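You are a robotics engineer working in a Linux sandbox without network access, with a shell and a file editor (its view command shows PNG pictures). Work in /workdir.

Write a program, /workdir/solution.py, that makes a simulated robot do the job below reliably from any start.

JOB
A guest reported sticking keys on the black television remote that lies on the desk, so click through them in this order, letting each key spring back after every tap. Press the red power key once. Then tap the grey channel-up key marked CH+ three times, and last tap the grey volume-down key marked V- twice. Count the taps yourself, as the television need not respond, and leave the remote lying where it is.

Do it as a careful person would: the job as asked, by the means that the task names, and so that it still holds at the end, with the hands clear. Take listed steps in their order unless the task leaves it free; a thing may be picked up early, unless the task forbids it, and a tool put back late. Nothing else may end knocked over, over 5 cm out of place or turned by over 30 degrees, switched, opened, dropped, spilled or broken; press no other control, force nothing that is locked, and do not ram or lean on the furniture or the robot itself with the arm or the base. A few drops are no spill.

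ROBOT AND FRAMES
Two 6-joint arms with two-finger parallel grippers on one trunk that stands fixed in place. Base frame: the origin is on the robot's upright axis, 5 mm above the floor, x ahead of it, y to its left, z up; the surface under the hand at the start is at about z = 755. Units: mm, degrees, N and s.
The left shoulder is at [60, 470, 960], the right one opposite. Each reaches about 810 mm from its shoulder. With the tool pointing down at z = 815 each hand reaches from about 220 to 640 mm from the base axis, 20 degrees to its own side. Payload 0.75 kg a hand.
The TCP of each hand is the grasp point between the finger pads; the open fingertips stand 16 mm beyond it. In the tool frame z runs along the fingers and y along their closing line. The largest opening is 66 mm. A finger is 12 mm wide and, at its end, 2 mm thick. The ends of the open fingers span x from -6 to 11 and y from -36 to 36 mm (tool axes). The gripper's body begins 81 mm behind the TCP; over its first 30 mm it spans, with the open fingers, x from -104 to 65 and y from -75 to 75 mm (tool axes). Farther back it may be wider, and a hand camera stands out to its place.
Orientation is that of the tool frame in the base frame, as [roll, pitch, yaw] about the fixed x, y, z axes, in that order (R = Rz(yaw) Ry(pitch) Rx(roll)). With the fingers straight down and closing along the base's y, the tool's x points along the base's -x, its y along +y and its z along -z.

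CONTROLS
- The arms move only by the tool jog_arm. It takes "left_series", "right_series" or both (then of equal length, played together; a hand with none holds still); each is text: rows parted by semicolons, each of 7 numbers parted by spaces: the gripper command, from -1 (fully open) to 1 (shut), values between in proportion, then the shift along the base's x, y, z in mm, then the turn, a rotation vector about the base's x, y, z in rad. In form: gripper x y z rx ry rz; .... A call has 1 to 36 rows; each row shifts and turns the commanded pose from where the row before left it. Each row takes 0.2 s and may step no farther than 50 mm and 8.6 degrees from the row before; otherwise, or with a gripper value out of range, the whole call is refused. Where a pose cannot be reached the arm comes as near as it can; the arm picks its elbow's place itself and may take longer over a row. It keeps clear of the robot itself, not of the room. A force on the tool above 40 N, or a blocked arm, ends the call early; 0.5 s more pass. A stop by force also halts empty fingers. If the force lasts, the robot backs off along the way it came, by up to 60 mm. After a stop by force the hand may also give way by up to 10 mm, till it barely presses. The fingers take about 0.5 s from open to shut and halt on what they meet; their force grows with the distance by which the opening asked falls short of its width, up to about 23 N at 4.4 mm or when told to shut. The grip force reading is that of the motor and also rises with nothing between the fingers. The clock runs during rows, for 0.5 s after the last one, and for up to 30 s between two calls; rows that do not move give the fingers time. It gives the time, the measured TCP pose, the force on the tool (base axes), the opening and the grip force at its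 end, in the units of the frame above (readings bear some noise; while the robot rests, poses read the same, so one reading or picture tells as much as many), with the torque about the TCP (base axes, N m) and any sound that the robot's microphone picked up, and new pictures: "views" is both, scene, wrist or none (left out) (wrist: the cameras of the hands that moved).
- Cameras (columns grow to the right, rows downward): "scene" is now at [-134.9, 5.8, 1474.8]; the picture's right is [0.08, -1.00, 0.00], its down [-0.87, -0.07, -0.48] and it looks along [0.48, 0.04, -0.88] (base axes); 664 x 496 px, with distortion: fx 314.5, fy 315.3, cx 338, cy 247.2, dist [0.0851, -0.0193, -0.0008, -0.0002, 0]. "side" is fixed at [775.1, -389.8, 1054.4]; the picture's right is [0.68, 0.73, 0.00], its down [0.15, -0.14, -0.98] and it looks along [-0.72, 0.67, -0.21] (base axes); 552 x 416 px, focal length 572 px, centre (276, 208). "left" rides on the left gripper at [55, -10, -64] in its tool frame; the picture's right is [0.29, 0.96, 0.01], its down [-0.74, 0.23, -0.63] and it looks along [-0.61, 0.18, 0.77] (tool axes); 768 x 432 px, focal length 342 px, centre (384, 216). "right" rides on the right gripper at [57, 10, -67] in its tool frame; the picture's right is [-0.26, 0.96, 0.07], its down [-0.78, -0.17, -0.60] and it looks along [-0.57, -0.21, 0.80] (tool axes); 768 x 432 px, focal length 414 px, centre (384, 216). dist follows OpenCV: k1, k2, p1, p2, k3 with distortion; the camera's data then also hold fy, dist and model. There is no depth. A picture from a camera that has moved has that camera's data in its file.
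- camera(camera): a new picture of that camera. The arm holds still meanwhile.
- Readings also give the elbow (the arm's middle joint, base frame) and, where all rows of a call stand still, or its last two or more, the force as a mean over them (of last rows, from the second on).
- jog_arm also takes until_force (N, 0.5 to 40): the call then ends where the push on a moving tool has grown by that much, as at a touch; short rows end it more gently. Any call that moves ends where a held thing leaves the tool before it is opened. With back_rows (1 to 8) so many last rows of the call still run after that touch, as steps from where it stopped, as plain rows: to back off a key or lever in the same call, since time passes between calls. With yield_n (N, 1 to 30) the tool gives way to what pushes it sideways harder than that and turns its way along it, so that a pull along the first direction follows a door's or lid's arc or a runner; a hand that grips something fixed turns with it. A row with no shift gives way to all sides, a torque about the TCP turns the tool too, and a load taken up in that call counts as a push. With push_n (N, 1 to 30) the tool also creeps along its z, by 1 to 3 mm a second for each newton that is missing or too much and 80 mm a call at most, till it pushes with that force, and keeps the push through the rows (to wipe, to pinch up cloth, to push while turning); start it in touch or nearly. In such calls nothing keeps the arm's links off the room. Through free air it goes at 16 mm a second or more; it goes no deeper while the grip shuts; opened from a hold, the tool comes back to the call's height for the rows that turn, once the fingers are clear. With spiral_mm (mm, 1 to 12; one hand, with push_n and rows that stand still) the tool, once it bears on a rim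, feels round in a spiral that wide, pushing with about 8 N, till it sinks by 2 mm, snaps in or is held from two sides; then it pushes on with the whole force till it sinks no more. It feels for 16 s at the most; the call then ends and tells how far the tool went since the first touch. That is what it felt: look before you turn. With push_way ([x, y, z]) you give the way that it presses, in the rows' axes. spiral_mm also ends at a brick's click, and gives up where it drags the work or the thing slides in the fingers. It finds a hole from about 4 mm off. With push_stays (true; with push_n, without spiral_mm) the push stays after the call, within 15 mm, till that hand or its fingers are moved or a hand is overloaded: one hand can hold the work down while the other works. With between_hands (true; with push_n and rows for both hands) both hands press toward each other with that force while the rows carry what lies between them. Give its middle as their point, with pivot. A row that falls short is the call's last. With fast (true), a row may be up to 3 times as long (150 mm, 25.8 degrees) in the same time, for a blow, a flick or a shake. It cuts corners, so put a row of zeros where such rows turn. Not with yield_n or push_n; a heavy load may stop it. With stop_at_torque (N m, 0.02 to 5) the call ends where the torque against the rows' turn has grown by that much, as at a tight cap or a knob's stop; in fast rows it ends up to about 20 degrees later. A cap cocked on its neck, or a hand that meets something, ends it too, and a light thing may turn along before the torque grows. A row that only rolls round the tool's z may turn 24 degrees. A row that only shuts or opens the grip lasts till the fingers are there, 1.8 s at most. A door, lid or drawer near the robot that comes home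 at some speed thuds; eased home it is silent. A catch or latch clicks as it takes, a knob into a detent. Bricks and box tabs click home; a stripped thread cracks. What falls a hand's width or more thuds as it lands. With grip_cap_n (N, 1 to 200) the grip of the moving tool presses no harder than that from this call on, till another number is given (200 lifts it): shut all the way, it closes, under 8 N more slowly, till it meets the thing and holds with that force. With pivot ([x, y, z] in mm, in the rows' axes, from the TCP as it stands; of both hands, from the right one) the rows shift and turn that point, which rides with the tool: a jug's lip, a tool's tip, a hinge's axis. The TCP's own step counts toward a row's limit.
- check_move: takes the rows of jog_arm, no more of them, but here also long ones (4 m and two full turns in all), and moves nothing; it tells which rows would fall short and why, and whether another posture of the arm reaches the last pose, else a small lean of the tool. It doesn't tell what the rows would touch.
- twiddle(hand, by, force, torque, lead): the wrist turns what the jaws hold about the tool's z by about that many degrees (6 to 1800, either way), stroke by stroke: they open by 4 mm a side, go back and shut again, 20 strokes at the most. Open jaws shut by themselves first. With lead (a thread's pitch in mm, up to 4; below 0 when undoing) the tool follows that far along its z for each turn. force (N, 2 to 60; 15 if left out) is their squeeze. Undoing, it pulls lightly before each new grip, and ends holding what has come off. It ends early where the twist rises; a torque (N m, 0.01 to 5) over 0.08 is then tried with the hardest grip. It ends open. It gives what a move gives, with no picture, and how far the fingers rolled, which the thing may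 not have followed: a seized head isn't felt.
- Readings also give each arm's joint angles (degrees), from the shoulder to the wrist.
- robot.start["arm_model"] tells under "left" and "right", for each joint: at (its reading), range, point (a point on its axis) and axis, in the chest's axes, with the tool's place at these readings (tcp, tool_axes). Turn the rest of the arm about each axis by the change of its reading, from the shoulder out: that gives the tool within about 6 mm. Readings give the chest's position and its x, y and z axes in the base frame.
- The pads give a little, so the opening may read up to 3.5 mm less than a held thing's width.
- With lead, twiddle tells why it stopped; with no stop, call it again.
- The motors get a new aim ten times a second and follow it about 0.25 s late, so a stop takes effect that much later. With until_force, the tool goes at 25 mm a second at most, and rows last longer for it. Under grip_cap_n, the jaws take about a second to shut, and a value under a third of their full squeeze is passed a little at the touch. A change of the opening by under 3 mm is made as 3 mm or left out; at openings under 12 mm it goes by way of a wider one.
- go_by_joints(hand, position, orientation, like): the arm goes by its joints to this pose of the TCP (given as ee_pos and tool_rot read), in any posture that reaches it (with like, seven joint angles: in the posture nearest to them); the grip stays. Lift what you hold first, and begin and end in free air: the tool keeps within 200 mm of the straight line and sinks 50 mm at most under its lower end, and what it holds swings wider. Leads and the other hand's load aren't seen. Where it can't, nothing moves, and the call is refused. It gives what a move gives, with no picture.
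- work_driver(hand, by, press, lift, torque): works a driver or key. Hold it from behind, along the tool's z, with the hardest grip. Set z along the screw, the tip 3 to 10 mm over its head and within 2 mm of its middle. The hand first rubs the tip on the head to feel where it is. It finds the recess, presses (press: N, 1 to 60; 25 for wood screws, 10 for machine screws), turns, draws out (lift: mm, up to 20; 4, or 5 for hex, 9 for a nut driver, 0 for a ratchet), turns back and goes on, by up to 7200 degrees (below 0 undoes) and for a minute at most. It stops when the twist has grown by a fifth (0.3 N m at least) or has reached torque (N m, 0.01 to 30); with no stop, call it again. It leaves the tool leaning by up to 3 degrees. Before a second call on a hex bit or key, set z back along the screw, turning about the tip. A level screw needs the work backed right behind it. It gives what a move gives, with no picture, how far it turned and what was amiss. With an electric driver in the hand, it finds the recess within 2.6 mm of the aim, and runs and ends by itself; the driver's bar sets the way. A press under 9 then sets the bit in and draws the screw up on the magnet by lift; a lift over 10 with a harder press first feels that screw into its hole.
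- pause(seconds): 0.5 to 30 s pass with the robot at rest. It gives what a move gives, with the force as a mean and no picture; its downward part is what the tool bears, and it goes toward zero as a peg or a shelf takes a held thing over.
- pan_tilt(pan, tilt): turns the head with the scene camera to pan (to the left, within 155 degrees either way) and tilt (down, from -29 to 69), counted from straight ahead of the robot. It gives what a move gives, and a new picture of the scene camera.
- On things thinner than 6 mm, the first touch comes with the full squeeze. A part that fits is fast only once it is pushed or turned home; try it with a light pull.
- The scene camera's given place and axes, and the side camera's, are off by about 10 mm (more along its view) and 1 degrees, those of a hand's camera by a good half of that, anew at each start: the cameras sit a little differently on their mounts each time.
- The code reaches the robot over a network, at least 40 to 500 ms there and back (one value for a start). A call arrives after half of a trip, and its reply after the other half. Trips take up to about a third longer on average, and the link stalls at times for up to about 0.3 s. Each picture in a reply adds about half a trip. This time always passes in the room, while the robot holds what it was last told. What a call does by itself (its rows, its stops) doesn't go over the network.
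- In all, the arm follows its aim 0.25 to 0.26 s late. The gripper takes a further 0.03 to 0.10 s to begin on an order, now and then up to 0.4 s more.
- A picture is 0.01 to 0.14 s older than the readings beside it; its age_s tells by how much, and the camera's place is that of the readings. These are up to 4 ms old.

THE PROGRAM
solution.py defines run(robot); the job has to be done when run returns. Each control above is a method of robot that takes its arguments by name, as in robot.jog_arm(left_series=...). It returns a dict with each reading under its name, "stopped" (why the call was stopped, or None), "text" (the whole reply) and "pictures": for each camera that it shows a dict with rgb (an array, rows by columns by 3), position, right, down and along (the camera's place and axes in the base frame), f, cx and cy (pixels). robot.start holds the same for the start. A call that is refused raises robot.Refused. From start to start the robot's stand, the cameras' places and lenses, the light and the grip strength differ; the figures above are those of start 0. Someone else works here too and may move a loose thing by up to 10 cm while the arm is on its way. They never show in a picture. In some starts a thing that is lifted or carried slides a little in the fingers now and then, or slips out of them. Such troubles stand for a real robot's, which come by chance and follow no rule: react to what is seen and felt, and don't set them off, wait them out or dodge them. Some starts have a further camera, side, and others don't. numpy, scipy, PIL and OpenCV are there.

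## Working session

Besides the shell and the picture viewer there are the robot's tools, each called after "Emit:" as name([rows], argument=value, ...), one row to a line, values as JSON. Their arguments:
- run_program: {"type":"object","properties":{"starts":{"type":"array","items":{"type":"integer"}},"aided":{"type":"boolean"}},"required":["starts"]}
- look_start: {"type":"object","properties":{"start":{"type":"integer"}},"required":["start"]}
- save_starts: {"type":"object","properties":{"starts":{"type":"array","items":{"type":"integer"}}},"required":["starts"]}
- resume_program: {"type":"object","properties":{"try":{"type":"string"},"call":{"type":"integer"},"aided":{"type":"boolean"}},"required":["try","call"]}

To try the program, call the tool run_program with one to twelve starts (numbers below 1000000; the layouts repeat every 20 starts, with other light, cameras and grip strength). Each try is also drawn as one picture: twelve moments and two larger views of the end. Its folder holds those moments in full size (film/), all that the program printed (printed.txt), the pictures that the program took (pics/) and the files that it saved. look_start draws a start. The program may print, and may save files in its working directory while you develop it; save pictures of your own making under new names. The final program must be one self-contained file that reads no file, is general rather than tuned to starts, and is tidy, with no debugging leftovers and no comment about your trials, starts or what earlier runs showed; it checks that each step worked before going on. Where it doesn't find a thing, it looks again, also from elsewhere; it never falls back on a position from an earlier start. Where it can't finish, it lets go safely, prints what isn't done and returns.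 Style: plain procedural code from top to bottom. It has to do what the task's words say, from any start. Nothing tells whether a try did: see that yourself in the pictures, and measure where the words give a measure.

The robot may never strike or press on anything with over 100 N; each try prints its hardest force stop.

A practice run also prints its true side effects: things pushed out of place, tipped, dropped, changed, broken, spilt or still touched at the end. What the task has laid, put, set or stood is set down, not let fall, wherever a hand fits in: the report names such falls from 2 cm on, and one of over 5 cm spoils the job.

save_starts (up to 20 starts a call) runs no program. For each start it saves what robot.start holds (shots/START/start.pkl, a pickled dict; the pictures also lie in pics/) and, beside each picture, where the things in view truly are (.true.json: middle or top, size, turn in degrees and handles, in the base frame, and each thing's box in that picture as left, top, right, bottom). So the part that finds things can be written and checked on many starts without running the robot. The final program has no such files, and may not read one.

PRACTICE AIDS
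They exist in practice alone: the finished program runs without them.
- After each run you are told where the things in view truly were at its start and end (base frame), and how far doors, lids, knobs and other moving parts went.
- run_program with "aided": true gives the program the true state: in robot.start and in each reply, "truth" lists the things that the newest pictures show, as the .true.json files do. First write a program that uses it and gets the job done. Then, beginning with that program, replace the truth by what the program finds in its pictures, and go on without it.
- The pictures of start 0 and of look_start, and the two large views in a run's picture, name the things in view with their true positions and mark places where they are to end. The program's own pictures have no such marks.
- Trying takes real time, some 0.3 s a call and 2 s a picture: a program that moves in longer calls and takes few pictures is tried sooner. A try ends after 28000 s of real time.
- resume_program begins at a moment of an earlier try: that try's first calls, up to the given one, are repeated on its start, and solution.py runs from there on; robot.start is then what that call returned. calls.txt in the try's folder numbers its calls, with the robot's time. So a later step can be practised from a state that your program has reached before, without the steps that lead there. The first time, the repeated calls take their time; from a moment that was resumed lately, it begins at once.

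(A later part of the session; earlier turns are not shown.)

View /workdir/runs/002_start0/film.png

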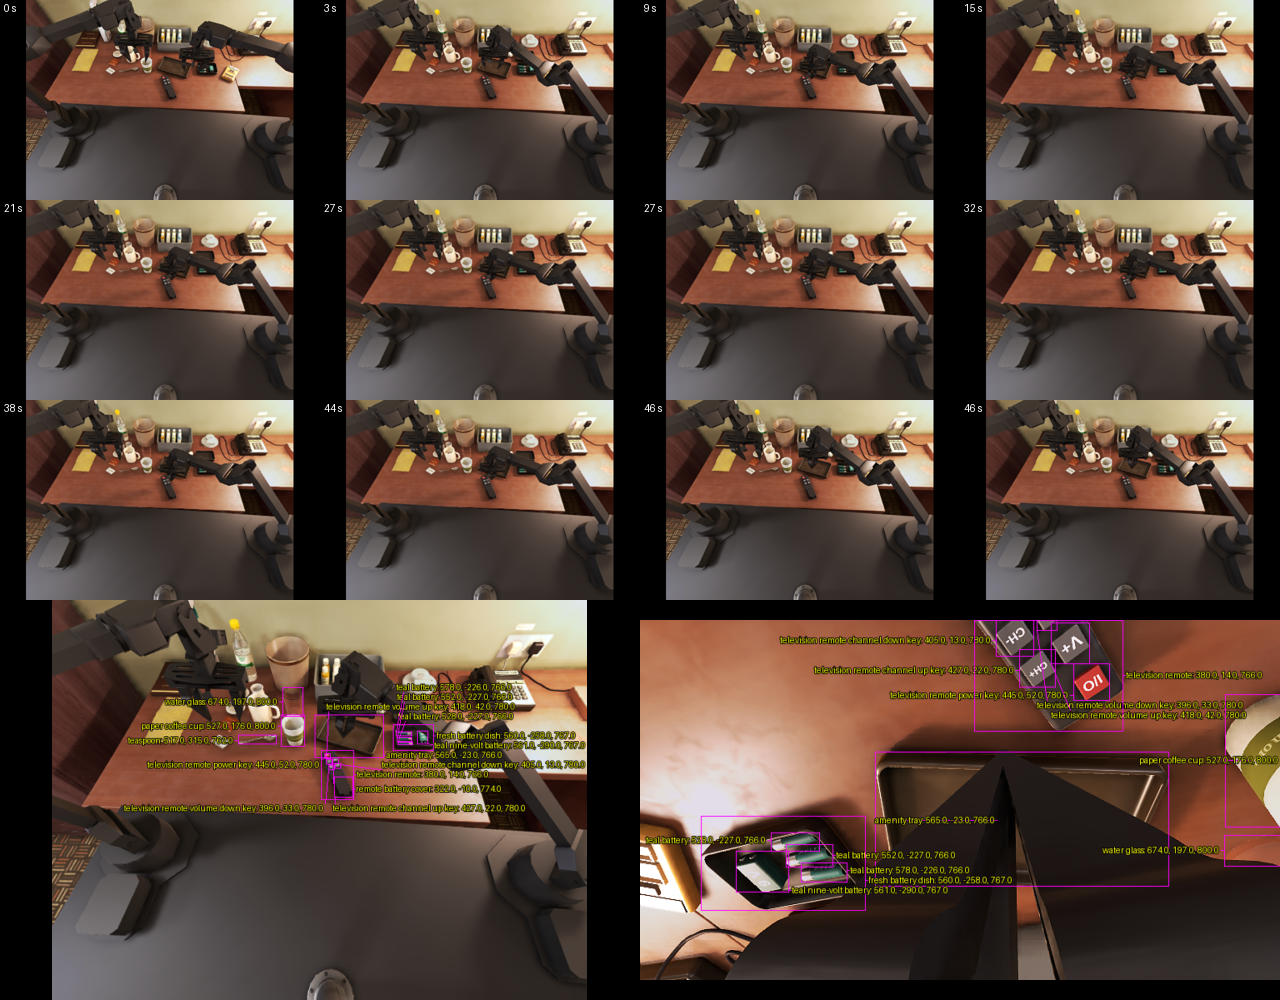

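```bash
cd /workdir; python3 -c "
import pickle
L=pickle.load(open('runs/002_start0/log.pkl','rb'))
print(L[0][2]['text']); print(L[0][2].keys())
for rows,k,r in L: print(r['right_ee_pos'],r['right_joint angles'])
"
cat > solution.py <<'E'
import numpy as np, pickle
from scipy.spatial.transform import Rotation as Rot
def run(robot):
    log=[]
    def T(r): return {t['name']:t for t in (r['truth']['things'] if isinstance(r['truth'],dict) else r['truth'])}
    th=T(robot.start)
    key=np.array(th['television remote power key']['handles'][0])
    H='left' if key[1]>0 else 'right'; O='right' if H=='left' else 'left'; sg=1 if H=='left' else -1
    S=dict(p=np.array(robot.start[H+'_ee_pos']),R=Rot.from_euler('xyz',robot.start[H+'_tool_rot'],degrees=True))
    def jog(rows,**k):
        r=robot.jog_arm(**{H+'_series':'; '.join(' '.join('%.4f'%v for v in x) for x in rows)},**k)
        for x in rows:
            S['p']=S['p']+x[1:4]; S['R']=Rot.from_rotvec(x[4:])*S['R']
        log.append((rows,k,r,S['p'],S['R'].as_matrix()))
        t=T(r) if r.get('truth') else {}
        print(len(log),np.sum(rows,0)[1:4].round(1),r['t'],r[H+'_ee_pos'],(r[H+'_ee_pos']-S['p']).round(1),r[H+'_joint angles'],r[H+'_ft_force'],r['stopped'],[v['now'] for n,v in sorted(t.items()) if 'key' in n],[l for l in r['text'].split('\n') if not l.startswith(('left','right','t:','chest','head'))])
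        return r
    print(key,H)
    r=robot.jog_arm(**{O+'_series':';'.join([f'-1 0 {-sg*35} 0 0 0 0']*4)})
    u=key-[60,470*sg,0];u[2]=0;u/=np.linalg.norm(u)
    a=np.radians(30); z=np.sin(a)*u-[0,0,np.cos(a)]
    x=np.cross([0,0,1],u)*-sg
    R=np.c_[x,np.cross(z,x),z]
    d=key+[0,0,100]-16*z-S['p']; w=(Rot.from_matrix(R)*S['R'].inv()).as_rotvec()
    r=jog([[-1,*(d/10),*(w/10)]]*10,views='both')
    r=jog([[0,0,0,0,0,0,0]]*3,views='wrist')
    r=jog([[1,0,0,0,0,0,0]]*3,views='wrist')
    r=jog([[1,0,0,-10,0,0,0]]*4,views='wrist')
    r=jog([[1,0,0,-10,0,0,0]]*3,views='both')
    robot.camera(camera='side')
    for i in range(18):
        r=jog([[1,0,0,-3,0,0,0]],views='wrist')
        if r['stopped'] or abs(r[H+'_ft_force'][2])>25: break
    robot.camera(camera='side')
    for i in range(8):
        r=jog([[1,0,0,5,0,0,0]],views='wrist')
    r=jog([[1,0,0,20,0,0,0]]*4,views='both')
    pickle.dump(log,open('log.pkl','wb'))
E
```

```text
t: 3.2
left_ee_pos: [314.6, 282.5, 1059.0]
left_tool_rot: [179.3, -1.3, -179.9]
left_ft_force: [10.5, -8.1, 6.1]
left_wrist_torque: [0.31, 0.23, 0.05]
left_opening: 66.0
left_grasp_force: 0.0
left_joint angles: [36.2, -7.2, 0.0, 98.4, 0.2, 90.3, 36.2]
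left_elbow: [77.1, 457.0, 1265.2]
right_ee_pos: [407.5, -5.9, 932.7]
right_tool_rot: [-179.8, -0.1, 180.0]
right_ft_force: [-5.7, -9.2, 0.0]
right_wrist_torque: [0.35, -0.17, 0.05]
right_opening: 66.0
right_grasp_force: 0.0
right_joint angles: [53.2, 60.3, 0.0, 15.1, 0.0, 104.8, 53.1]
right_elbow: [234.0, -238.1, 1057.0]
right hand out of reach, approached as far as the arm can: row 6 (row 6: the arm is stretched; short by 24.0 mm and 0.0 degrees)
right joints allow a turn about the tool's z of: [120.0, -220.0]
chest position: [-0.3, 0.1, 960.1]
chest axes: [[1.0, 0.0, 0.0], [0.0, 1.0, 0.0], [0.0, 0.0, 1.0]]
head pan, tilt: [4.6, 61.3]
dict_keys(['stopped', 'text', 't', 'left_ee_pos', 'left_tool_rot', 'left_ft_force', 'left_wrist_torque', 'left_opening', 'left_grasp_force', 'left_joint angles', 'left_elbow', 'right_ee_pos', 'right_tool_rot', 'right_ft_force', 'right_wrist_torque', 'right_opening', 'right_grasp_force', 'right_joint angles', 'right_elbow', 'right hand out of reach, approached as far as the arm can', "right joints allow a turn about the tool's z of", 'chest position', 'chest axes', 'head pan, tilt', 'truth', 'pictures'])
[407.5, -5.9, 932.7] [53.2, 60.3, 0.0, 15.1, 0.0, 104.8, 53.1]
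[407.0, -6.0, 932.5] [53.2, 61.3, 0.0, 13.2, 0.0, 105.9, 53.2]
[407.0, -6.0, 932.6] [53.2, 61.7, 0.0, 12.4, 0.0, 106.4, 53.2]
[404.7, -8.9, 871.1] [53.2, 57.5, 0.0, 32.5, 0.1, 92.7, 53.2]
[403.7, -10.2, 843.1] [53.2, 57.1, 0.0, 38.6, 0.1, 86.8, 53.2]
[403.4, -10.9, 840.5] [53.2, 57.1, 0.0, 39.1, 0.1, 86.4, 53.2]
[403.6, -10.7, 840.5] [53.2, 57.1, 0.0, 39.1, 0.1, 86.3, 53.2]
[403.7, -10.6, 840.5] [53.2, 57.1, 0.0, 39.1, 0.1, 86.2, 53.2]
[403.9, -10.2, 837.6] [53.2, 57.1, 0.0, 39.7, 0.1, 85.5, 53.2]
[404.0, -10.0, 836.5] [53.2, 57.1, 0.0, 39.9, 0.0, 85.2, 53.2]
[404.3, -9.7, 836.0] [53.2, 57.1, 0.0, 40.1, 0.0, 84.9, 53.2]
[404.6, -9.3, 836.0] [53.2, 57.1, 0.0, 40.1, 0.0, 84.8, 53.2]
[403.8, -10.4, 832.3] [53.2, 57.1, 0.0, 40.8, 0.0, 84.3, 53.2]
[403.8, -10.2, 830.5] [53.2, 57.1, 0.0, 41.2, 0.0, 83.8, 53.2]
[403.9, -10.2, 830.5] [53.2, 57.1, 0.0, 41.1, 0.0, 83.8, 53.2]
[404.4, -9.6, 830.7] [53.2, 57.1, 0.0, 41.1, 0.0, 83.6, 53.2]
[404.8, -8.9, 829.5] [53.2, 57.1, 0.0, 41.3, 0.0, 83.1, 53.2]
[404.8, -8.9, 827.8] [53.2, 57.1, 0.0, 41.7, 0.0, 82.7, 53.2]
[404.8, -8.9, 827.9] [53.2, 57.1, 0.0, 41.6, 0.0, 82.7, 53.2]
[404.8, -9.1, 824.7] [53.2, 57.1, 0.0, 42.3, 0.0, 81.9, 53.2]
[405.1, -8.6, 824.5] [53.2, 57.1, 0.0, 42.4, 0.0, 81.7, 53.2]
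[404.6, -9.8, 821.9] [53.2, 57.0, 0.0, 42.9, 0.0, 81.4, 53.2]
[404.8, -9.3, 821.0] [53.2, 57.0, 0.0, 43.1, 0.0, 81.1, 53.2]
[404.9, -9.4, 819.7] [53.2, 57.0, 0.0, 43.3, 0.0, 80.8, 53.2]
[404.9, -9.4, 819.7] [53.2, 57.0, 0.0, 43.3, 0.0, 80.8, 53.2]
[405.2, -9.0, 819.7] [53.2, 57.0, 0.0, 43.3, 0.0, 80.7, 53.2]
[405.9, -8.0, 819.2] [53.2, 57.0, 0.0, 43.4, 0.0, 80.2, 53.2]
[405.5, -7.7, 819.2] [53.2, 57.0, 0.0, 43.4, 0.0, 80.2, 53.2]
[404.1, -9.4, 819.6] [53.2, 57.0, 0.0, 43.3, 0.0, 80.9, 53.2]
[404.3, -9.4, 822.0] [53.2, 57.1, 0.0, 42.8, 0.0, 81.4, 53.2]
[404.2, -9.4, 824.3] [53.2, 57.1, 0.0, 42.4, 0.0, 82.1, 53.2]
[404.2, -8.8, 827.6] [53.2, 57.1, 0.0, 41.7, 0.0, 82.8, 53.2]
[404.1, -9.2, 829.9] [53.2, 57.1, 0.0, 41.2, 0.0, 83.4, 53.2]
[404.0, -9.4, 832.5] [53.2, 57.1, 0.0, 40.7, 0.0, 84.1, 53.2]
[403.5, -10.1, 833.6] [53.2, 57.1, 0.0, 40.5, 0.0, 84.6, 53.2]
[406.2, -6.0, 931.4] [53.3, 59.3, 0.0, 17.4, 0.0, 103.7, 53.2]
```

Emit:
run_program(starts=[0,1,14], aided=true)

```text
start 0: the program ran to its end; ended at 32 s after 35 calls; force stops 0; side effects: none; picture: runs/003_start0/film.png
truly, at the start (base frame, mm): television remote power key middle [445.0, 52.0, 780.0], slid to -0.0 (shut 0.0, open 2.0); television remote channel up key middle [427.0, 22.0, 780.0], slid to -0.0 (shut 0.0, open 2.0); television remote volume down key middle [396.0, 33.0, 780.0], slid to -0.0 (shut 0.0, open 2.0); remote battery cover middle [322.0, -10.0, 774.0], turned to -0.0 degrees (shut 0.0, open 115.0); television remote channel down key middle [405.0, 13.0, 780.0], slid to -0.0 (shut 0.0, open 2.0); television remote middle [380.0, 14.0, 766.0], turned -67.0 degrees; television remote volume up key middle [418.0, 42.0, 780.0], slid to -0.0 (shut 0.0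, open 2.0); teal battery middle [528.0, -227.0, 766.0], turned -86.0 degrees; amenity tray middle [565.0, -23.0, 766.0], turned -108.0 degrees; teal battery middle [552.0, -227.0, 766.0], turned -86.0 degrees; paper coffee cup middle [527.0, 176.0, 800.0], turned -51.0 degrees; teal battery middle [578.0, -226.0, 766.0], turned -91.0 degrees; fresh battery dish middle [560.0, -258.0, 767.0], turned -89.0 degrees; teal nine-volt battery middle [561.0, -290.0, 767.0], turned -179.0 degrees; teaspoon middle [517.0, 315.0, 762.0], turned -77.0 degrees; crumpled paper ball middle [704.0, -144.0, 771.0], turned -171.0 degrees
truly, at the end (base frame, mm): television remote power key middle [442.0, 56.0, 780.0], slid to -0.0 (shut 0.0, open 2.0); television remote channel up key middle [425.0, 25.0, 780.0], slid to -0.0 (shut 0.0, open 2.0); television remote volume down key middle [394.0, 36.0, 780.0], slid to -0.0 (shut 0.0, open 2.0); television remote volume up key middle [416.0, 46.0, 780.0], slid to -0.0 (shut 0.0, open 2.0); television remote channel down key middle [403.0, 16.0, 780.0], slid to -0.0 (shut 0.0, open 2.0); television remote middle [378.0, 17.0, 766.0], turned -66.0 degrees; paper coffee cup middle [527.0, 176.0, 800.0], turned -51.0 degrees; remote battery cover middle [321.0, -9.0, 774.0], turned to -0.0 degrees (shut 0.0, open 115.0); amenity tray middle [565.0, -23.0, 766.0], turned -108.0 degrees; teaspoon middle [517.0, 315.0, 762.0], turned -77.0 degrees; water glass middle [674.0, 197.0, 800.0], turned -167.0 degrees; teal battery middle [528.0, -227.0, 766.0], turned -86.0 degrees; teal battery middle [552.0, -227.0, 766.0], turned -86.0 degrees; fresh battery dish middle [560.0, -258.0, 767.0], turned -89.0 degrees; teal nine-volt battery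 middle [561.0, -290.0, 767.0], turned -179.0 degrees; hotel mug middle [626.0, 299.0, 799.0], turned -99.0 degrees
truly, parts that move: television remote power key slides from 0 (shut) to 2 (open) mm: -0 at the start, -0 to 2.5 on the way, -0 at the end; television remote channel up key slides from 0 (shut) to 2 (open) mm: -0 at the start, -0 to -0 on the way, -0 at the end; television remote volume down key slides from 0 (shut) to 2 (open) mm: -0 at the start, -0 to -0 on the way, -0 at the end; remote battery cover turns from 0 (shut) to 115 (open) degrees: -0 at the start, -0 to -0 on the way, -0 at the end; television remote channel down key slides from 0 (shut) to 2 (open) mm: -0 at the start, -0 to -0 on the way, -0 at the end; television remote volume up key slides from 0 (shut) to 2 (open) mm: -0 at the start, -0 to -0 on the way, -0 at the end; battery tester test key slides from 0 (shut) to 2 (open) mm: -0 at the start, -0 to -0 on the way, -0 at the end
 -0.0, -0.0, -0.0] []
17 [ 0  0 -3] 19.0 [438.3, 59.7, 796.2] [-1.3  1.8  5.3] [47.6, 37.2, 0.0, 93.2, -1.9, 19.2, 91.9] [0.7, -1.4, 6.9] None [-0.0, -0.0, 0.0, -0.0, -0.0] []
18 [ 0  0 -3] 19.8 [438.4, 59.1, 794.1] [-1.2  1.2  6.2] [47.6, 37.5, 0.0, 93.2, -1.9, 18.8, 91.9] [-1.9, 1.5, 8.3] None [-0.0, -0.0, 1.9, -0.0, -0.0] ['heard: click']
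19 [ 0  0 -3] 20.6 [439.1, 58.6, 793.4] [-0.5  0.7  8.5] [47.6, 37.6, 0.0, 93.2, -2.0, 18.4, 92.0] [0.3, -1.5, 8.0] None [-0.0, -0.0, 2.5, -0.0, -0.0] []
20 [ 0  0 -3] 21.4 [439.8, 58.0, 793.2] [ 0.2  0.1 11.3] [47.6, 37.7, 0.0, 93.2, -2.1, 18.0, 92.0] [-1.6, 3.3, 10.9] None [-0.0, -0.0, 2.5, -0.0, -0.0] []
21 [ 0  0 -3] 22.2 [440.5, 57.1, 792.8] [ 0.9 -0.8 13.9] [47.6, 37.8, 0.0, 93.2, -2.2, 17.6, 92.0] [-8.0, 9.7, 14.5] None [-0.0, -0.0, 2.5, -0.0, -0.0] []
22 [ 0  0 -3] 23.0 [441.1, 56.4, 792.9] [ 1.5 -1.5 17. ] [47.6, 37.9, 0.0, 93.2, -2.2, 17.1, 92.1] [-8.2, 9.5, 16.7] None [-0.0, -0.0, 2.5, -0.0, -0.0] []
23 [ 0  0 -3] 23.8 [441.7, 55.8, 792.7] [ 2.1 -2.1 19.8] [47.6, 38.0, 0.0, 93.2, -2.3, 16.6, 92.2] [-8.2, 10.1, 18.5] None [-0.0, -0.0, 2.5, -0.0, -0.0] []
24 [0 0 5] 24.6 [441.8, 55.8, 792.7] [ 2.2 -2.1 14.8] [47.6, 38.0, 0.0, 93.2, -2.3, 16.6, 92.3] [-4.6, 6.4, 12.2] None [-0.0, -0.0, 2.5, -0.0, -0.0] []
25 [0 0 5] 25.4 [441.7, 55.9, 792.8] [ 2.1 -2.   9.9] [47.6, 38.0, 0.0, 93.1, -2.2, 16.8, 92.1] [-0.9, 0.2, 5.9] None [-0.0, -0.0, 2.5, -0.0, -0.0] []
26 [0 0 5] 26.2 [440.7, 56.9, 793.1] [ 1.1 -1.   5.2] [47.6, 37.9, 0.0, 93.1, -2.1, 17.6, 92.1] [3.0, -4.1, 3.6] None [-0.0, -0.0, 2.5, -0.0, -0.0] []
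27 [0 0 5] 27.0 [439.4, 58.9, 793.3] [-0.2  1.   0.4] [47.6, 37.7, 0.0, 93.1, -2.1, 18.5, 92.1] [4.1, -5.9, -1.1] None [-0.0, -0.0, 2.5, -0.0, -0.0] []
28 [0 0 5] 27.8 [438.1, 60.0, 793.6] [-1.5  2.1 -4.3] [47.6, 37.5, 0.0, 93.1, -2.1, 19.2, 92.1] [6.7, -7.4, -1.4] None [-0.0, -0.0, 2.5, -0.0, -0.0] []
29 [0 0 5] 28.6 [437.2, 61.4, 793.9] [-2.4  3.5 -9. ] [47.6, 37.3, 0.0, 93.1, -2.0, 20.0, 92.0] [8.9, -10.7, -3.5] None [-0.0, -0.0, 2.1, -0.0, -0.0] []
30 [0 0 5] 29.4 [436.2, 62.4, 795.2] [ -3.4   4.5 -12.7] [47.6, 37.1, 0.0, 93.1, -2.0, 20.6, 92.0] [7.3, -7.6, -4.9] None [-0.0, -0.0, 1.1, -0.0, -0.0] []
31 [0 0 5] 30.2 [434.8, 63.8, 796.6] [ -4.8   5.9 -16.3] [47.6, 36.8, 0.0, 93.1, -1.8, 21.6, 91.8] [4.5, -5.2, -8.1] None [-0.0, -0.0, -0.0, -0.0, -0.0] []
32 [ 0  0 80] 31.5 [434.9, 64.1, 872.0] [ -4.7   6.2 -20.9] [47.5, 28.9, 0.0, 90.1, -1.4, 33.2, 91.4] [-0.8, 0.6, -8.2] None [-0.0, -0.0, -0.0, -0.0, -0.0] []

start 1: the program ran to its end; ended at 50 s after 35 calls; force stops 0; side effects: none; picture: runs/003_start1/film.png
truly, at the start (base frame, mm): television remote power key middle [423.0, -54.0, 781.0], slid to -0.0 (shut 0.0, open 2.0); television remote channel up key middle [390.0, -41.0, 781.0], slid to -0.0 (shut 0.0, open 2.0); television remote volume down key middle [396.0, -9.0, 781.0], slid to -0.0 (shut 0.0, open 2.0); television remote volume up key middle [409.0, -30.0, 781.0], slid to -0.0 (shut 0.0, open 2.0); remote battery cover middle [342.0, 57.0, 775.0], turned to -0.0 degrees (shut 0.0, open 115.0); teal battery middle [545.0, -268.0, 767.0], turned -77.0 degrees; television remote channel down key middle [378.0, -21.0, 781.0], slid to -0.0 (shut 0.0, open 2.0); teal battery middle [568.0, -264.0, 767.0], turned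 -76.0 degrees; television remote middle [376.0, 3.0, 767.0], turned -148.0 degrees; teal battery middle [592.0, -259.0, 767.0], turned -81.0 degrees; amenity tray middle [549.0, -65.0, 767.0], turned -86.0 degrees; fresh battery dish middle [581.0, -294.0, 768.0], turned -79.0 degrees; teal nine-volt battery middle [587.0, -325.0, 768.0], turned -169.0 degrees; paper coffee cup middle [544.0, 171.0, 801.0], turned -112.0 degrees; teaspoon middle [524.0, 292.0, 763.0], turned -129.0 degrees; battery tester middle [552.0, -441.0, 768.0], turned -83.0 degrees
truly, at the end (base frame, mm): television remote power key middle [420.0, -57.0, 781.0], slid to -0.0 (shut 0.0, open 2.0); television remote channel up key middle [388.0, -43.0, 781.0], slid to -0.0 (shut 0.0, open 2.0); television remote volume down key middle [395.0, -11.0, 781.0], slid to -0.0 (shut 0.0, open 2.0); television remote volume up key middle [407.0, -32.0, 781.0], slid to -0.0 (shut 0.0, open 2.0); television remote channel down key middle [376.0, -22.0, 781.0], slid to -0.0 (shut 0.0, open 2.0); television remote middle [374.0, 2.0, 767.0], turned -150.0 degrees; amenity tray middle [549.0, -65.0, 767.0], turned -86.0 degrees; remote battery cover middle [342.0, 57.0, 775.0], turned to -0.0 degrees (shut 0.0, open 115.0); teal battery middle [545.0, -268.0, 767.0], turned -77.0 degrees; teal battery middle [568.0, -264.0, 767.0], turned -76.0 degrees; teal battery middle [592.0, -259.0, 767.0], turned -81.0 degrees; paper coffee cup middle [544.0, 171.0, 801.0], turned -112.0 degrees; fresh battery dish middle [581.0, -294.0, 768.0], turned -79.0 degrees; teaspoon middle [524.0, 292.0, 763.0], turned -129.0 degrees; crumpled paper ball middle [711.0, -161.0, 773.0], turned 130.0 degrees; teal nine-volt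 battery middle [587.0, -325.0, 768.0], turned -169.0 degrees
truly, parts that move: television remote power key slides from 0 (shut) to 2 (open) mm: -0 at the start, -0 to 2.5 on the way, -0 at the end; television remote channel up key slides from 0 (shut) to 2 (open) mm: -0 at the start, -0 to -0 on the way, -0 at the end; television remote volume down key slides from 0 (shut) to 2 (open) mm: -0 at the start, -0 to -0 on the way, -0 at the end; television remote volume up key slides from 0 (shut) to 2 (open) mm: -0 at the start, -0 to -0 on the way, -0 at the end; remote battery cover turns from 0 (shut) to 115 (open) degrees: -0 at the start, -0 to -0 on the way, -0 at the end; television remote channel down key slides from 0 (shut) to 2 (open) mm: -0 at the start, -0 to -0 on the way, -0 at the end
 -0.0, -0.0] []
17 [ 0  0 -3] 28.6 [418.6, -60.2, 798.6] [ 0.9 -0.2  6.7] [49.2, 35.0, 0.0, 97.2, -3.8, 17.4, 93.8] [2.1, 0.8, 6.4] None [-0.0, -0.0, -0.0, -0.0, -0.0] []
18 [ 0  0 -3] 29.9 [419.0, -59.9, 796.7] [1.3 0.1 7.8] [49.2, 35.2, 0.0, 97.2, -3.9, 17.0, 93.9] [-1.3, -2.5, 7.7] None [-0.0, -0.0, 1.5, -0.0, -0.0] ['heard: click']
19 [ 0  0 -3] 31.2 [419.4, -59.4, 795.5] [1.7 0.6 9.6] [49.2, 35.4, 0.0, 97.2, -3.9, 16.5, 94.0] [-0.1, -0.9, 9.3] None [-0.0, -0.0, 2.5, -0.0, -0.0] []
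20 [ 0  0 -3] 32.5 [420.3, -58.6, 795.6] [ 2.6  1.4 12.7] [49.2, 35.5, 0.0, 97.2, -4.1, 16.1, 94.2] [-3.0, -4.3, 12.2] None [-0.0, -0.0, 2.5, -0.0, -0.0] []
21 [ 0  0 -3] 33.8 [420.8, -58.0, 795.1] [ 3.1  2.  15.2] [49.2, 35.6, 0.0, 97.2, -4.2, 15.8, 94.3] [-8.2, -11.7, 15.1] None [-0.0, -0.0, 2.5, -0.0, -0.0] []
22 [ 0  0 -3] 35.1 [421.4, -57.3, 795.1] [ 3.7  2.7 18.2] [49.2, 35.7, 0.0, 97.1, -4.4, 15.4, 94.5] [-6.9, -8.2, 15.9] None [-0.0, -0.0, 2.5, -0.0, -0.0] []
23 [ 0  0 -3] 36.4 [422.2, -56.2, 794.9] [ 4.5  3.8 21. ] [49.2, 35.8, 0.0, 97.1, -4.4, 14.9, 94.5] [-6.0, -7.7, 17.0] None [-0.0, -0.0, 2.5, -0.0, -0.0] []
24 [0 0 5] 38.3 [422.3, -55.9, 795.0] [ 4.6  4.1 16.1] [49.2, 35.8, 0.0, 97.1, -4.3, 14.9, 94.4] [-7.1, -7.9, 12.1] None [-0.0, -0.0, 2.5, -0.0, -0.0] []
25 [0 0 5] 39.6 [422.1, -56.0, 795.1] [ 4.4  4.  11.2] [49.2, 35.8, 0.0, 96.9, -4.2, 15.3, 94.3] [-2.1, -3.3, 6.6] None [-0.0, -0.0, 2.5, -0.0, -0.0] []
26 [0 0 5] 40.9 [420.9, -57.1, 795.3] [3.2 2.9 6.4] [49.2, 35.7, 0.0, 96.9, -4.0, 16.0, 94.2] [1.0, 2.3, 3.9] None [-0.0, -0.0, 2.5, -0.0, -0.0] []
27 [0 0 5] 42.2 [419.5, -58.6, 795.5] [1.8 1.4 1.6] [49.2, 35.5, 0.0, 96.9, -3.8, 16.8, 93.9] [3.6, 5.4, 0.5] None [-0.0, -0.0, 2.5, -0.0, -0.0] []
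28 [0 0 5] 43.6 [418.0, -59.9, 795.6] [ 0.3  0.1 -3.3] [49.3, 35.4, 0.0, 96.9, -3.5, 17.6, 93.6] [6.7, 8.9, -2.4] None [-0.0, -0.0, 2.5, -0.0, -0.0] []
29 [0 0 5] 44.9 [417.3, -61.2, 796.4] [-0.4 -1.2 -7.5] [49.2, 35.1, 0.0, 96.9, -3.4, 18.3, 93.3] [8.9, 10.6, -4.6] None [-0.0, -0.0, 1.7, -0.0, -0.0] []
30 [0 0 5] 46.2 [416.2, -62.5, 797.9] [ -1.5  -2.5 -11. ] [49.2, 34.9, 0.0, 96.9, -3.3, 19.1, 93.3] [6.3, 8.3, -6.3] None [-0.0, -0.0, 0.7, -0.0, -0.0] []
31 [0 0 5] 47.5 [415.1, -63.9, 798.7] [ -2.6  -3.9 -15.2] [49.3, 34.6, 0.0, 96.9, -3.3, 19.9, 93.2] [8.3, 9.6, -8.1] None [-0.0, -0.0, -0.0, -0.0, -0.0] []
32 [ 0  0 80] 49.4 [414.8, -64.3, 874.5] [ -2.9  -4.3 -19.4] [49.3, 26.4, 0.0, 94.0, -2.5, 31.8, 92.4] [-0.1, -0.8, -8.5] None [-0.0, -0.0, -0.0, -0.0, -0.0] []

start 14: the program ran to its end; ended at 32 s after 35 calls; force stops 0; side effects: none; picture: runs/003_start14/film.png
truly, at the start (base frame, mm): television remote power key middle [517.0, -21.0, 787.0], slid to -0.0 (shut 0.0, open 2.0); television remote channel up key middle [482.0, -21.0, 787.0], slid to -0.0 (shut 0.0, open 2.0); television remote volume down key middle [476.0, 11.0, 787.0], slid to -0.0 (shut 0.0, open 2.0); remote battery cover middle [401.0, 53.0, 780.0], turned to -0.0 degrees (shut 0.0, open 115.0); television remote channel down key middle [463.0, -6.0, 787.0], slid to -0.0 (shut 0.0, open 2.0); television remote middle [452.0, 16.0, 773.0], turned -127.0 degrees; television remote volume up key middle [495.0, -3.0, 787.0], slid to -0.0 (shut 0.0, open 2.0); paper coffee cup middle [606.0, 192.0, 807.0], turned -43.0 degrees; teaspoon middle [582.0, 329.0, 768.0], turned -71.0 degrees; teal battery middle [596.0, -197.0, 772.0], turned -106.0 degrees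; teal battery middle [619.0, -206.0, 772.0], turned -106.0 degrees; teal nine-volt battery middle [606.0, -268.0, 774.0], turned 161.0 degrees; fresh battery dish middle [616.0, -238.0, 774.0], turned -109.0 degrees; teal battery middle [643.0, -214.0, 772.0], turned -111.0 degrees; amenity tray middle [665.0, -23.0, 772.0], turned -99.0 degrees
truly, at the end (base frame, mm): television remote power key middle [513.0, -26.0, 787.0], slid to -0.0 (shut 0.0, open 2.0); television remote channel up key middle [478.0, -25.0, 787.0], slid to -0.0 (shut 0.0, open 2.0); television remote volume down key middle [473.0, 7.0, 787.0], slid to -0.0 (shut 0.0, open 2.0); television remote volume up key middle [492.0, -8.0, 787.0], slid to -0.0 (shut 0.0, open 2.0); television remote channel down key middle [459.0, -10.0, 787.0], slid to -0.0 (shut 0.0, open 2.0); television remote middle [449.0, 12.0, 773.0], turned -128.0 degrees; remote battery cover middle [399.0, 51.0, 780.0], turned to -0.0 degrees (shut 0.0, open 115.0); amenity tray middle [665.0, -23.0, 772.0], turned -99.0 degrees; teal battery middle [596.0, -197.0, 772.0], turned -106.0 degrees; teal battery middle [619.0, -206.0, 772.0], turned -106.0 degrees; paper coffee cup middle [606.0, 192.0, 807.0], turned -43.0 degrees; teal battery middle [643.0, -214.0, 772.0], turned -111.0 degrees; fresh battery dish middle [616.0, -238.0, 774.0], turned -109.0 degrees; teal nine-volt battery middle [606.0, -268.0, 774.0], turned 161.0 degrees; water glass middle [739.0, 192.0, 806.0], turned 145.0 degrees; teaspoon middle [582.0, 329.0, 768.0], turned -71.0 degrees
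truly, parts that move: television remote power key slides from 0 (shut) to 2 (open) mm: -0 at the start, -0 to 2.5 on the way, -0 at the end; television remote channel up key slides from 0 (shut) to 2 (open) mm: -0 at the start, -0 to -0 on the way, -0 at the end; television remote volume down key slides from 0 (shut) to 2 (open) mm: -0 at the start, -0 to -0 on the way, -0 at the end; remote battery cover turns from 0 (shut) to 115 (open) degrees: -0 at the start, -0 to -0 on the way, -0 at the end; television remote channel down key slides from 0 (shut) to 2 (open) mm: -0 at the start, -0 to -0 on the way, -0 at the end; television remote volume up key slides from 0 (shut) to 2 (open) mm: -0 at the start, -0 to -0 on the way, -0 at the end
]
17 [ 0  0 -3] 19.1 [508.5, -26.9, 802.0] [-2.8 -0.3  5.1] [44.9, 48.5, 0.0, 69.1, -1.7, 32.2, 91.7] [-2.4, -1.3, 5.2] None [-0.0, -0.0, 0.2, -0.0, -0.0] []
18 [ 0  0 -3] 19.9 [508.8, -26.9, 800.0] [-2.5 -0.3  6.1] [44.9, 48.8, 0.0, 69.1, -1.7, 31.9, 91.7] [-8.4, -8.3, 7.8] None [-0.0, -0.0, 2.1, -0.0, -0.0] ['heard: click']
19 [ 0  0 -3] 20.6 [509.2, -26.2, 799.8] [-2.1  0.4  8.9] [44.9, 48.9, 0.0, 69.1, -1.7, 31.6, 91.7] [-10.7, -9.5, 9.4] None [-0.0, -0.0, 2.5, -0.0, -0.0] []
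20 [ 0  0 -3] 21.4 [509.9, -25.7, 799.4] [-1.4  0.9 11.5] [44.9, 48.9, 0.0, 69.1, -1.7, 31.1, 91.7] [-1.8, -2.6, 9.3] None [-0.0, -0.0, 2.5, -0.0, -0.0] []
21 [ 0  0 -3] 22.2 [510.8, -24.7, 799.4] [-0.5  1.9 14.5] [44.9, 49.0, 0.0, 69.1, -1.8, 30.6, 91.7] [-1.1, -2.2, 11.1] None [-0.0, -0.0, 2.5, -0.0, -0.0] []
22 [ 0  0 -3] 23.0 [511.5, -24.2, 799.2] [ 0.2  2.4 17.3] [44.9, 49.1, 0.0, 69.1, -1.8, 30.3, 91.8] [-1.6, -1.9, 12.7] None [-0.0, -0.0, 2.5, -0.0, -0.0] []
23 [ 0  0 -3] 23.8 [511.9, -23.8, 799.0] [ 0.6  2.8 20.1] [44.9, 49.2, 0.0, 69.1, -1.9, 30.0, 91.8] [-11.1, -10.8, 15.0] None [-0.0, -0.0, 2.5, -0.0, -0.0] []
24 [0 0 5] 24.7 [512.0, -23.8, 799.0] [ 0.7  2.8 15.1] [44.9, 49.2, 0.0, 69.1, -1.9, 30.0, 91.8] [-3.3, -2.8, 10.9] None [-0.0, -0.0, 2.5, -0.0, -0.0] []
25 [0 0 5] 25.5 [512.0, -23.8, 799.0] [ 0.7  2.8 10.1] [44.9, 49.2, 0.0, 69.1, -1.9, 30.0, 91.8] [-1.5, -2.6, 7.4] None [-0.0, -0.0, 2.5, -0.0, -0.0] []
26 [0 0 5] 26.3 [511.1, -24.7, 799.1] [-0.2  1.9  5.2] [44.9, 49.1, 0.0, 69.1, -1.9, 30.6, 91.8] [1.0, 1.9, 4.3] None [-0.0, -0.0, 2.5, -0.0, -0.0] []
27 [0 0 5] 27.1 [509.8, -26.2, 799.1] [-1.5  0.4  0.2] [44.9, 48.9, 0.0, 69.1, -1.9, 31.3, 91.8] [4.8, 5.3, 2.0] None [-0.0, -0.0, 2.5, -0.0, -0.0] []
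28 [0 0 5] 27.9 [509.1, -27.4, 799.3] [-2.2 -0.8 -4.6] [44.9, 48.8, 0.0, 69.1, -1.9, 31.8, 91.9] [1.5, 1.5, -0.4] None [-0.0, -0.0, 2.5, -0.0, -0.0] []
29 [0 0 5] 28.7 [507.9, -28.4, 799.4] [-3.4 -1.8 -9.5] [44.9, 48.8, 0.0, 69.0, -1.9, 32.7, 91.9] [-1.7, -0.4, -0.6] None [-0.0, -0.0, 2.5, -0.0, -0.0] []
30 [0 0 5] 29.5 [506.9, -29.5, 799.7] [ -4.4  -2.9 -14.2] [44.9, 48.6, 0.0, 69.0, -1.9, 33.3, 91.9] [6.6, 5.7, -3.1] None [-0.0, -0.0, 2.5, -0.0, -0.0] []
31 [0 0 5] 30.3 [505.9, -30.6, 800.6] [ -5.4  -4.  -18.3] [44.9, 48.5, 0.0, 69.0, -1.9, 33.9, 91.9] [5.1, 4.6, -6.1] None [-0.0, -0.0, 1.7, -0.0, -0.0] []
32 [ 0  0 80] 31.7 [506.5, -30.4, 869.9] [ -4.8  -3.8 -29. ] [44.9, 43.2, 0.0, 64.3, -1.6, 45.2, 91.6] [-0.4, -1.3, -8.2] None [-0.0, -0.0, -0.0, -0.0, -0.0] []
```

```bash
cd /workdir; head -18 runs/003_start0/printed.txt; head -18 runs/003_start14/printed.txt; python3 -c "
import pickle,cv2,numpy as np
ims=[]
for s in (0,14):
  L=pickle.load(open(f'runs/003_start{s}/log.pkl','rb'))
  H='left' if s==0 else 'right'
  ims.append(np.vstack([L[i][2]['pictures'][H]['rgb'] for i in (0,4,15,19)]))
  print(L[17][2]['text'], L[17][2]['heard'])
cv2.imwrite('v.png',np.hstack(ims)[:,:,::-1])
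"
```

```text
[445.  52. 783.] left
1 [ 124.6 -105.1 -164.2] 3.9 [437.7, 59.8, 900.1] [-1.9  1.9  3.2] [47.5, 26.4, 0.0, 89.1, -0.9, 34.4, 90.8] [0.7, 0.2, 5.3] None [-0.0, -0.0, -0.0, -0.0, -0.0] []
2 [0 0 0] 5.3 [438.3, 59.5, 899.4] [-1.3  1.6  2.5] [47.5, 26.5, 0.0, 89.1, -1.0, 34.2, 90.9] [-0.9, 1.5, 4.5] None [-0.0, -0.0, -0.0, -0.0, -0.0] []
3 [0 0 0] 6.7 [438.4, 59.6, 899.4] [-1.2  1.7  2.5] [47.6, 26.5, 0.0, 89.1, -1.2, 34.2, 91.2] [2.0, -1.0, 4.3] None [-0.0, -0.0, -0.0, -0.0, -0.0] []
4 [  0   0 -40] 8.1 [438.3, 59.6, 861.6] [-1.3  1.7  4.7] [47.6, 29.9, 0.0, 91.5, -1.3, 28.3, 91.2] [1.4, -2.8, 6.4] None [-0.0, -0.0, -0.0, -0.0, -0.0] []
5 [  0   0 -30] 9.3 [438.3, 59.4, 831.2] [-1.3  1.5  4.3] [47.6, 33.1, 0.0, 92.5, -1.5, 24.1, 91.5] [3.6, -2.7, 6.1] None [-0.0, -0.0, -0.0, -0.0, -0.0] []
6 [ 0  0 -3] 10.2 [437.9, 59.8, 827.3] [-1.7  1.9  3.4] [47.6, 33.6, 0.0, 92.5, -1.6, 23.9, 91.6] [-0.7, 1.4, 4.7] None [-0.0, -0.0, -0.0, -0.0, -0.0] []
7 [ 0  0 -3] 11.0 [438.5, 59.4, 823.8] [-1.1  1.5  2.9] [47.6, 34.0, 0.0, 92.5, -1.6, 23.3, 91.6] [0.6, 0.1, 5.5] None [-0.0, -0.0, -0.0, -0.0, -0.0] []
8 [ 0  0 -3] 11.8 [438.5, 59.1, 822.3] [-1.1  1.2  4.4] [47.6, 34.2, 0.0, 92.6, -1.6, 22.9, 91.6] [0.9, -3.1, 5.5] None [-0.0, -0.0, -0.0, -0.0, -0.0] []
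9 [ 0  0 -3] 12.7 [438.5, 59.2, 819.5] [-1.1  1.3  4.6] [47.6, 34.5, 0.0, 92.7, -1.6, 22.5, 91.6] [0.8, -1.1, 6.1] None [-0.0, -0.0, -0.0, -0.0, -0.0] []
10 [ 0  0 -3] 13.5 [438.6, 59.1, 816.4] [-1.   1.2  4.5] [47.6, 34.9, 0.0, 92.7, -1.6, 22.2, 91.6] [0.9, -0.8, 5.3] None [-0.0, -0.0, -0.0, -0.0, -0.0] []
11 [ 0  0 -3] 14.3 [438.3, 59.4, 812.5] [-1.3  1.5  3.6] [47.6, 35.3, 0.0, 92.7, -1.7, 21.9, 91.6] [0.3, 0.9, 6.1] None [-0.0, -0.0, -0.0, -0.0, -0.0] []
12 [ 0  0 -3] 15.1 [438.5, 59.1, 810.4] [-1.1  1.2  4.5] [47.6, 35.6, 0.0, 92.7, -1.7, 21.6, 91.6] [0.3, -0.3, 4.8] None [-0.0, -0.0, -0.0, -0.0, -0.0] []
13 [ 0  0 -3] 15.8 [438.4, 59.2, 807.8] [-1.2  1.3  4.9] [47.6, 35.9, 0.0, 92.9, -1.8, 20.9, 91.7] [2.0, -2.0, 6.0] None [-0.0, -0.0, -0.0, -0.0, -0.0] []
14 [ 0  0 -3] 16.6 [438.7, 59.4, 804.1] [-0.9  1.5  4.2] [47.6, 36.3, 0.0, 92.9, -1.9, 20.6, 91.9] [1.3, -0.5, 4.9] None [-0.0, -0.0, -0.0, -0.0, -0.0] []
15 [ 0  0 -3] 17.4 [438.3, 59.4, 801.1] [-1.3  1.5  4.2] [47.6, 36.6, 0.0, 93.1, -1.9, 20.1, 91.9] [2.3, -2.9, 5.3] None [-0.0, -0.0, -0.0, -0.0, -0.0] []
16 [ 0  0 -3] 18.2 [438.0, 59.9, 798.3] [-1.6  2.   4.4] [47.6, 36.9, 0.0, 93.2, -1.9, 19.6, 91.9] [2.3, -2.6, 4.8] None [-0.0, -0.0, -0.0, -0.0, -0.0] []
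17 [ 0  0 -3] 19.0 [438.3, 59.7, 796.2] [-1.3  1.8  5.3] [47.6, 37.2, 0.0, 93.2, -1.9, 19.2, 91.9] [0.7, -1.4, 6.9] None [-0.0, -0.0, 0.0, -0.0, -0.0] []
[517. -21. 789.] right
1 [ 184.2  109.7 -145.3] 3.9 [505.9, -28.9, 901.4] [-5.4 -2.3 -1.5] [44.9, 40.3, 0.0, 64.1, -1.0, 46.6, 90.7] [-15.7, -14.6, 0.7] None [-0.0, -0.0, -0.0, -0.0, -0.0] []
2 [0 0 0] 5.4 [508.3, -28.1, 902.5] [-3.  -1.5 -0.4] [44.9, 40.4, 0.0, 63.9, -1.5, 46.0, 91.3] [-7.4, -7.5, 4.0] None [-0.0, -0.0, -0.0, -0.0, -0.0] []
3 [0 0 0] 6.8 [508.2, -28.1, 902.0] [-3.1 -1.5 -0.9] [44.9, 40.4, 0.0, 63.9, -1.4, 46.0, 91.3] [-17.8, -15.8, -0.6] None [-0.0, -0.0, -0.0, -0.0, -0.0] []
4 [  0   0 -40] 8.2 [510.1, -25.7, 868.5] [-1.2  0.9  5.6] [44.9, 43.0, 0.0, 66.0, -1.4, 40.7, 91.3] [2.1, 3.7, 5.8] None [-0.0, -0.0, -0.0, -0.0, -0.0] []
5 [  0   0 -30] 9.4 [508.9, -26.7, 838.8] [-2.4 -0.1  5.9] [44.9, 45.1, 0.0, 68.0, -1.5, 36.7, 91.4] [3.1, 2.4, 6.4] None [-0.0, -0.0, -0.0, -0.0, -0.0] []
6 [ 0  0 -3] 10.3 [509.0, -26.5, 835.1] [-2.3  0.1  5.2] [44.9, 45.5, 0.0, 68.1, -1.5, 36.3, 91.5] [2.3, 2.7, 5.2] None [-0.0, -0.0, -0.0, -0.0, -0.0] []
7 [ 0  0 -3] 11.1 [509.1, -26.5, 831.8] [-2.2  0.1  4.9] [44.9, 45.8, 0.0, 68.2, -1.6, 35.8, 91.5] [3.7, 3.4, 6.2] None [-0.0, -0.0, -0.0, -0.0, -0.0] []
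8 [ 0  0 -3] 11.9 [508.6, -26.8, 828.8] [-2.7 -0.2  4.9] [44.9, 46.0, 0.0, 68.5, -1.6, 35.3, 91.5] [2.8, 4.5, 5.9] None [-0.0, -0.0, -0.0, -0.0, -0.0] []
9 [ 0  0 -3] 12.7 [508.7, -26.8, 826.8] [-2.6 -0.2  5.9] [44.9, 46.2, 0.0, 68.5, -1.6, 35.1, 91.5] [3.1, 3.7, 5.6] None [-0.0, -0.0, -0.0, -0.0, -0.0] []
10 [ 0  0 -3] 13.5 [508.7, -26.7, 823.2] [-2.6 -0.1  5.3] [44.9, 46.6, 0.0, 68.6, -1.6, 34.7, 91.5] [2.6, 2.6, 5.9] None [-0.0, -0.0, -0.0, -0.0, -0.0] []
11 [ 0  0 -3] 14.3 [508.8, -26.7, 820.3] [-2.5 -0.1  5.4] [44.9, 46.9, 0.0, 68.6, -1.6, 34.4, 91.6] [3.9, 2.9, 5.5] None [-0.0, -0.0, -0.0, -0.0, -0.0] []
12 [ 0  0 -3] 15.1 [508.9, -26.5, 817.0] [-2.4  0.1  5.1] [44.9, 47.2, 0.0, 68.7, -1.6, 33.9, 91.6] [3.6, 3.8, 6.8] None [-0.0, -0.0, -0.0, -0.0, -0.0] []
13 [ 0  0 -3] 15.9 [508.4, -27.1, 813.3] [-2.9 -0.5  4.4] [44.9, 47.4, 0.0, 69.0, -1.7, 33.4, 91.6] [2.5, 1.9, 5.4] None [-0.0, -0.0, -0.0, -0.0, -0.0] []
14 [ 0  0 -3] 16.7 [508.5, -27.1, 811.1] [-2.8 -0.5  5.2] [44.9, 47.6, 0.0, 69.1, -1.7, 33.1, 91.6] [2.7, 2.6, 5.4] None [-0.0, -0.0, -0.0, -0.0, -0.0] []
15 [ 0  0 -3] 17.5 [508.4, -26.9, 808.0] [-2.9 -0.3  5.1] [44.9, 47.9, 0.0, 69.1, -1.7, 32.8, 91.6] [2.7, 2.4, 5.8] None [-0.0, -0.0, -0.0, -0.0, -0.0] []
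16 [ 0  0 -3] 18.3 [508.7, -27.2, 805.0] [-2.6 -0.6  5.1] [44.9, 48.3, 0.0, 69.1, -1.7, 32.4, 91.7] [3.2, 3.5, 6.2] None [-0.0, -0.0, -0.0, -0.0, -0.0] []
17 [ 0  0 -3] 19.1 [508.5, -26.9, 802.0] [-2.8 -0.3  5.1] [44.9, 48.5, 0.0, 69.1, -1.7, 32.2, 91.7] [-2.4, -1.3, 5.2] None [-0.0, -0.0, 0.2, -0.0, -0.0] []
t: 19.8
left_ee_pos: [438.4, 59.1, 794.1]
left_tool_rot: [-149.5, 0.5, -137.1]
left_ft_force: [-1.9, 1.5, 8.3]
left_wrist_torque: [0.28, 0.29, 0.08]
left_opening: 0.0
left_grasp_force: 18.4
left_joint angles: [47.6, 37.5, 0.0, 93.2, -1.9, 18.8, 91.9]
left_elbow: [215.0, 300.0, 1162.1]
right_ee_pos: [336.5, -242.2, 986.0]
right_tool_rot: [-179.2, -1.1, 180.0]
right_ft_force: [10.3, 10.3, 2.2]
right_wrist_torque: [-0.3, 0.35, -0.02]
right_opening: 66.0
right_grasp_force: 0.1
right_joint angles: [39.4, 2.3, 0.0, 101.5, 0.1, 77.6, 39.4]
right_elbow: [115.0, -424.1, 1257.0]
left joints allow a turn about the tool's z of: [270.0, -80.0]
chest position: [-0.4, 0.1, 960.1]
chest axes: [[1.0, 0.0, 0.0001], [0.0, 1.0, 0.0], [-0.0001, 0.0, 1.0]]
head pan, tilt: [4.6, 61.3]
heard: click click
t: 19.9
left_ee_pos: [330.6, 270.0, 998.8]
left_tool_rot: [179.0, -1.3, 180.0]
left_ft_force: [13.3, -11.1, 3.7]
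left_wrist_torque: [0.21, 0.26, 0.02]
left_opening: 65.9
left_grasp_force: 0.2
left_joint angles: [36.5, -2.0, 0.0, 104.2, 0.0, 79.5, 36.4]
left_elbow: [99.0, 441.2, 1262.1]
right_ee_pos: [508.8, -26.9, 800.0]
right_tool_rot: [149.8, 0.7, 134.2]
right_ft_force: [-8.4, -8.3, 7.8]
right_wrist_torque: [-0.27, 0.33, -0.06]
right_opening: 0.0
right_grasp_force: 23.3
right_joint angles: [44.9, 48.8, 0.0, 69.1, -1.7, 31.9, 91.7]
right_elbow: [247.0, -283.0, 1112.8]
right joints allow a turn about the tool's z of: [80.0, -260.0]
chest position: [-0.1, -0.1, 960.1]
chest axes: [[1.0, 0.0, 0.0001], [0.0, 1.0, 0.0], [-0.0001, 0.0, 1.0]]
head pan, tilt: [-15.9, 57.0]
heard: click click
```

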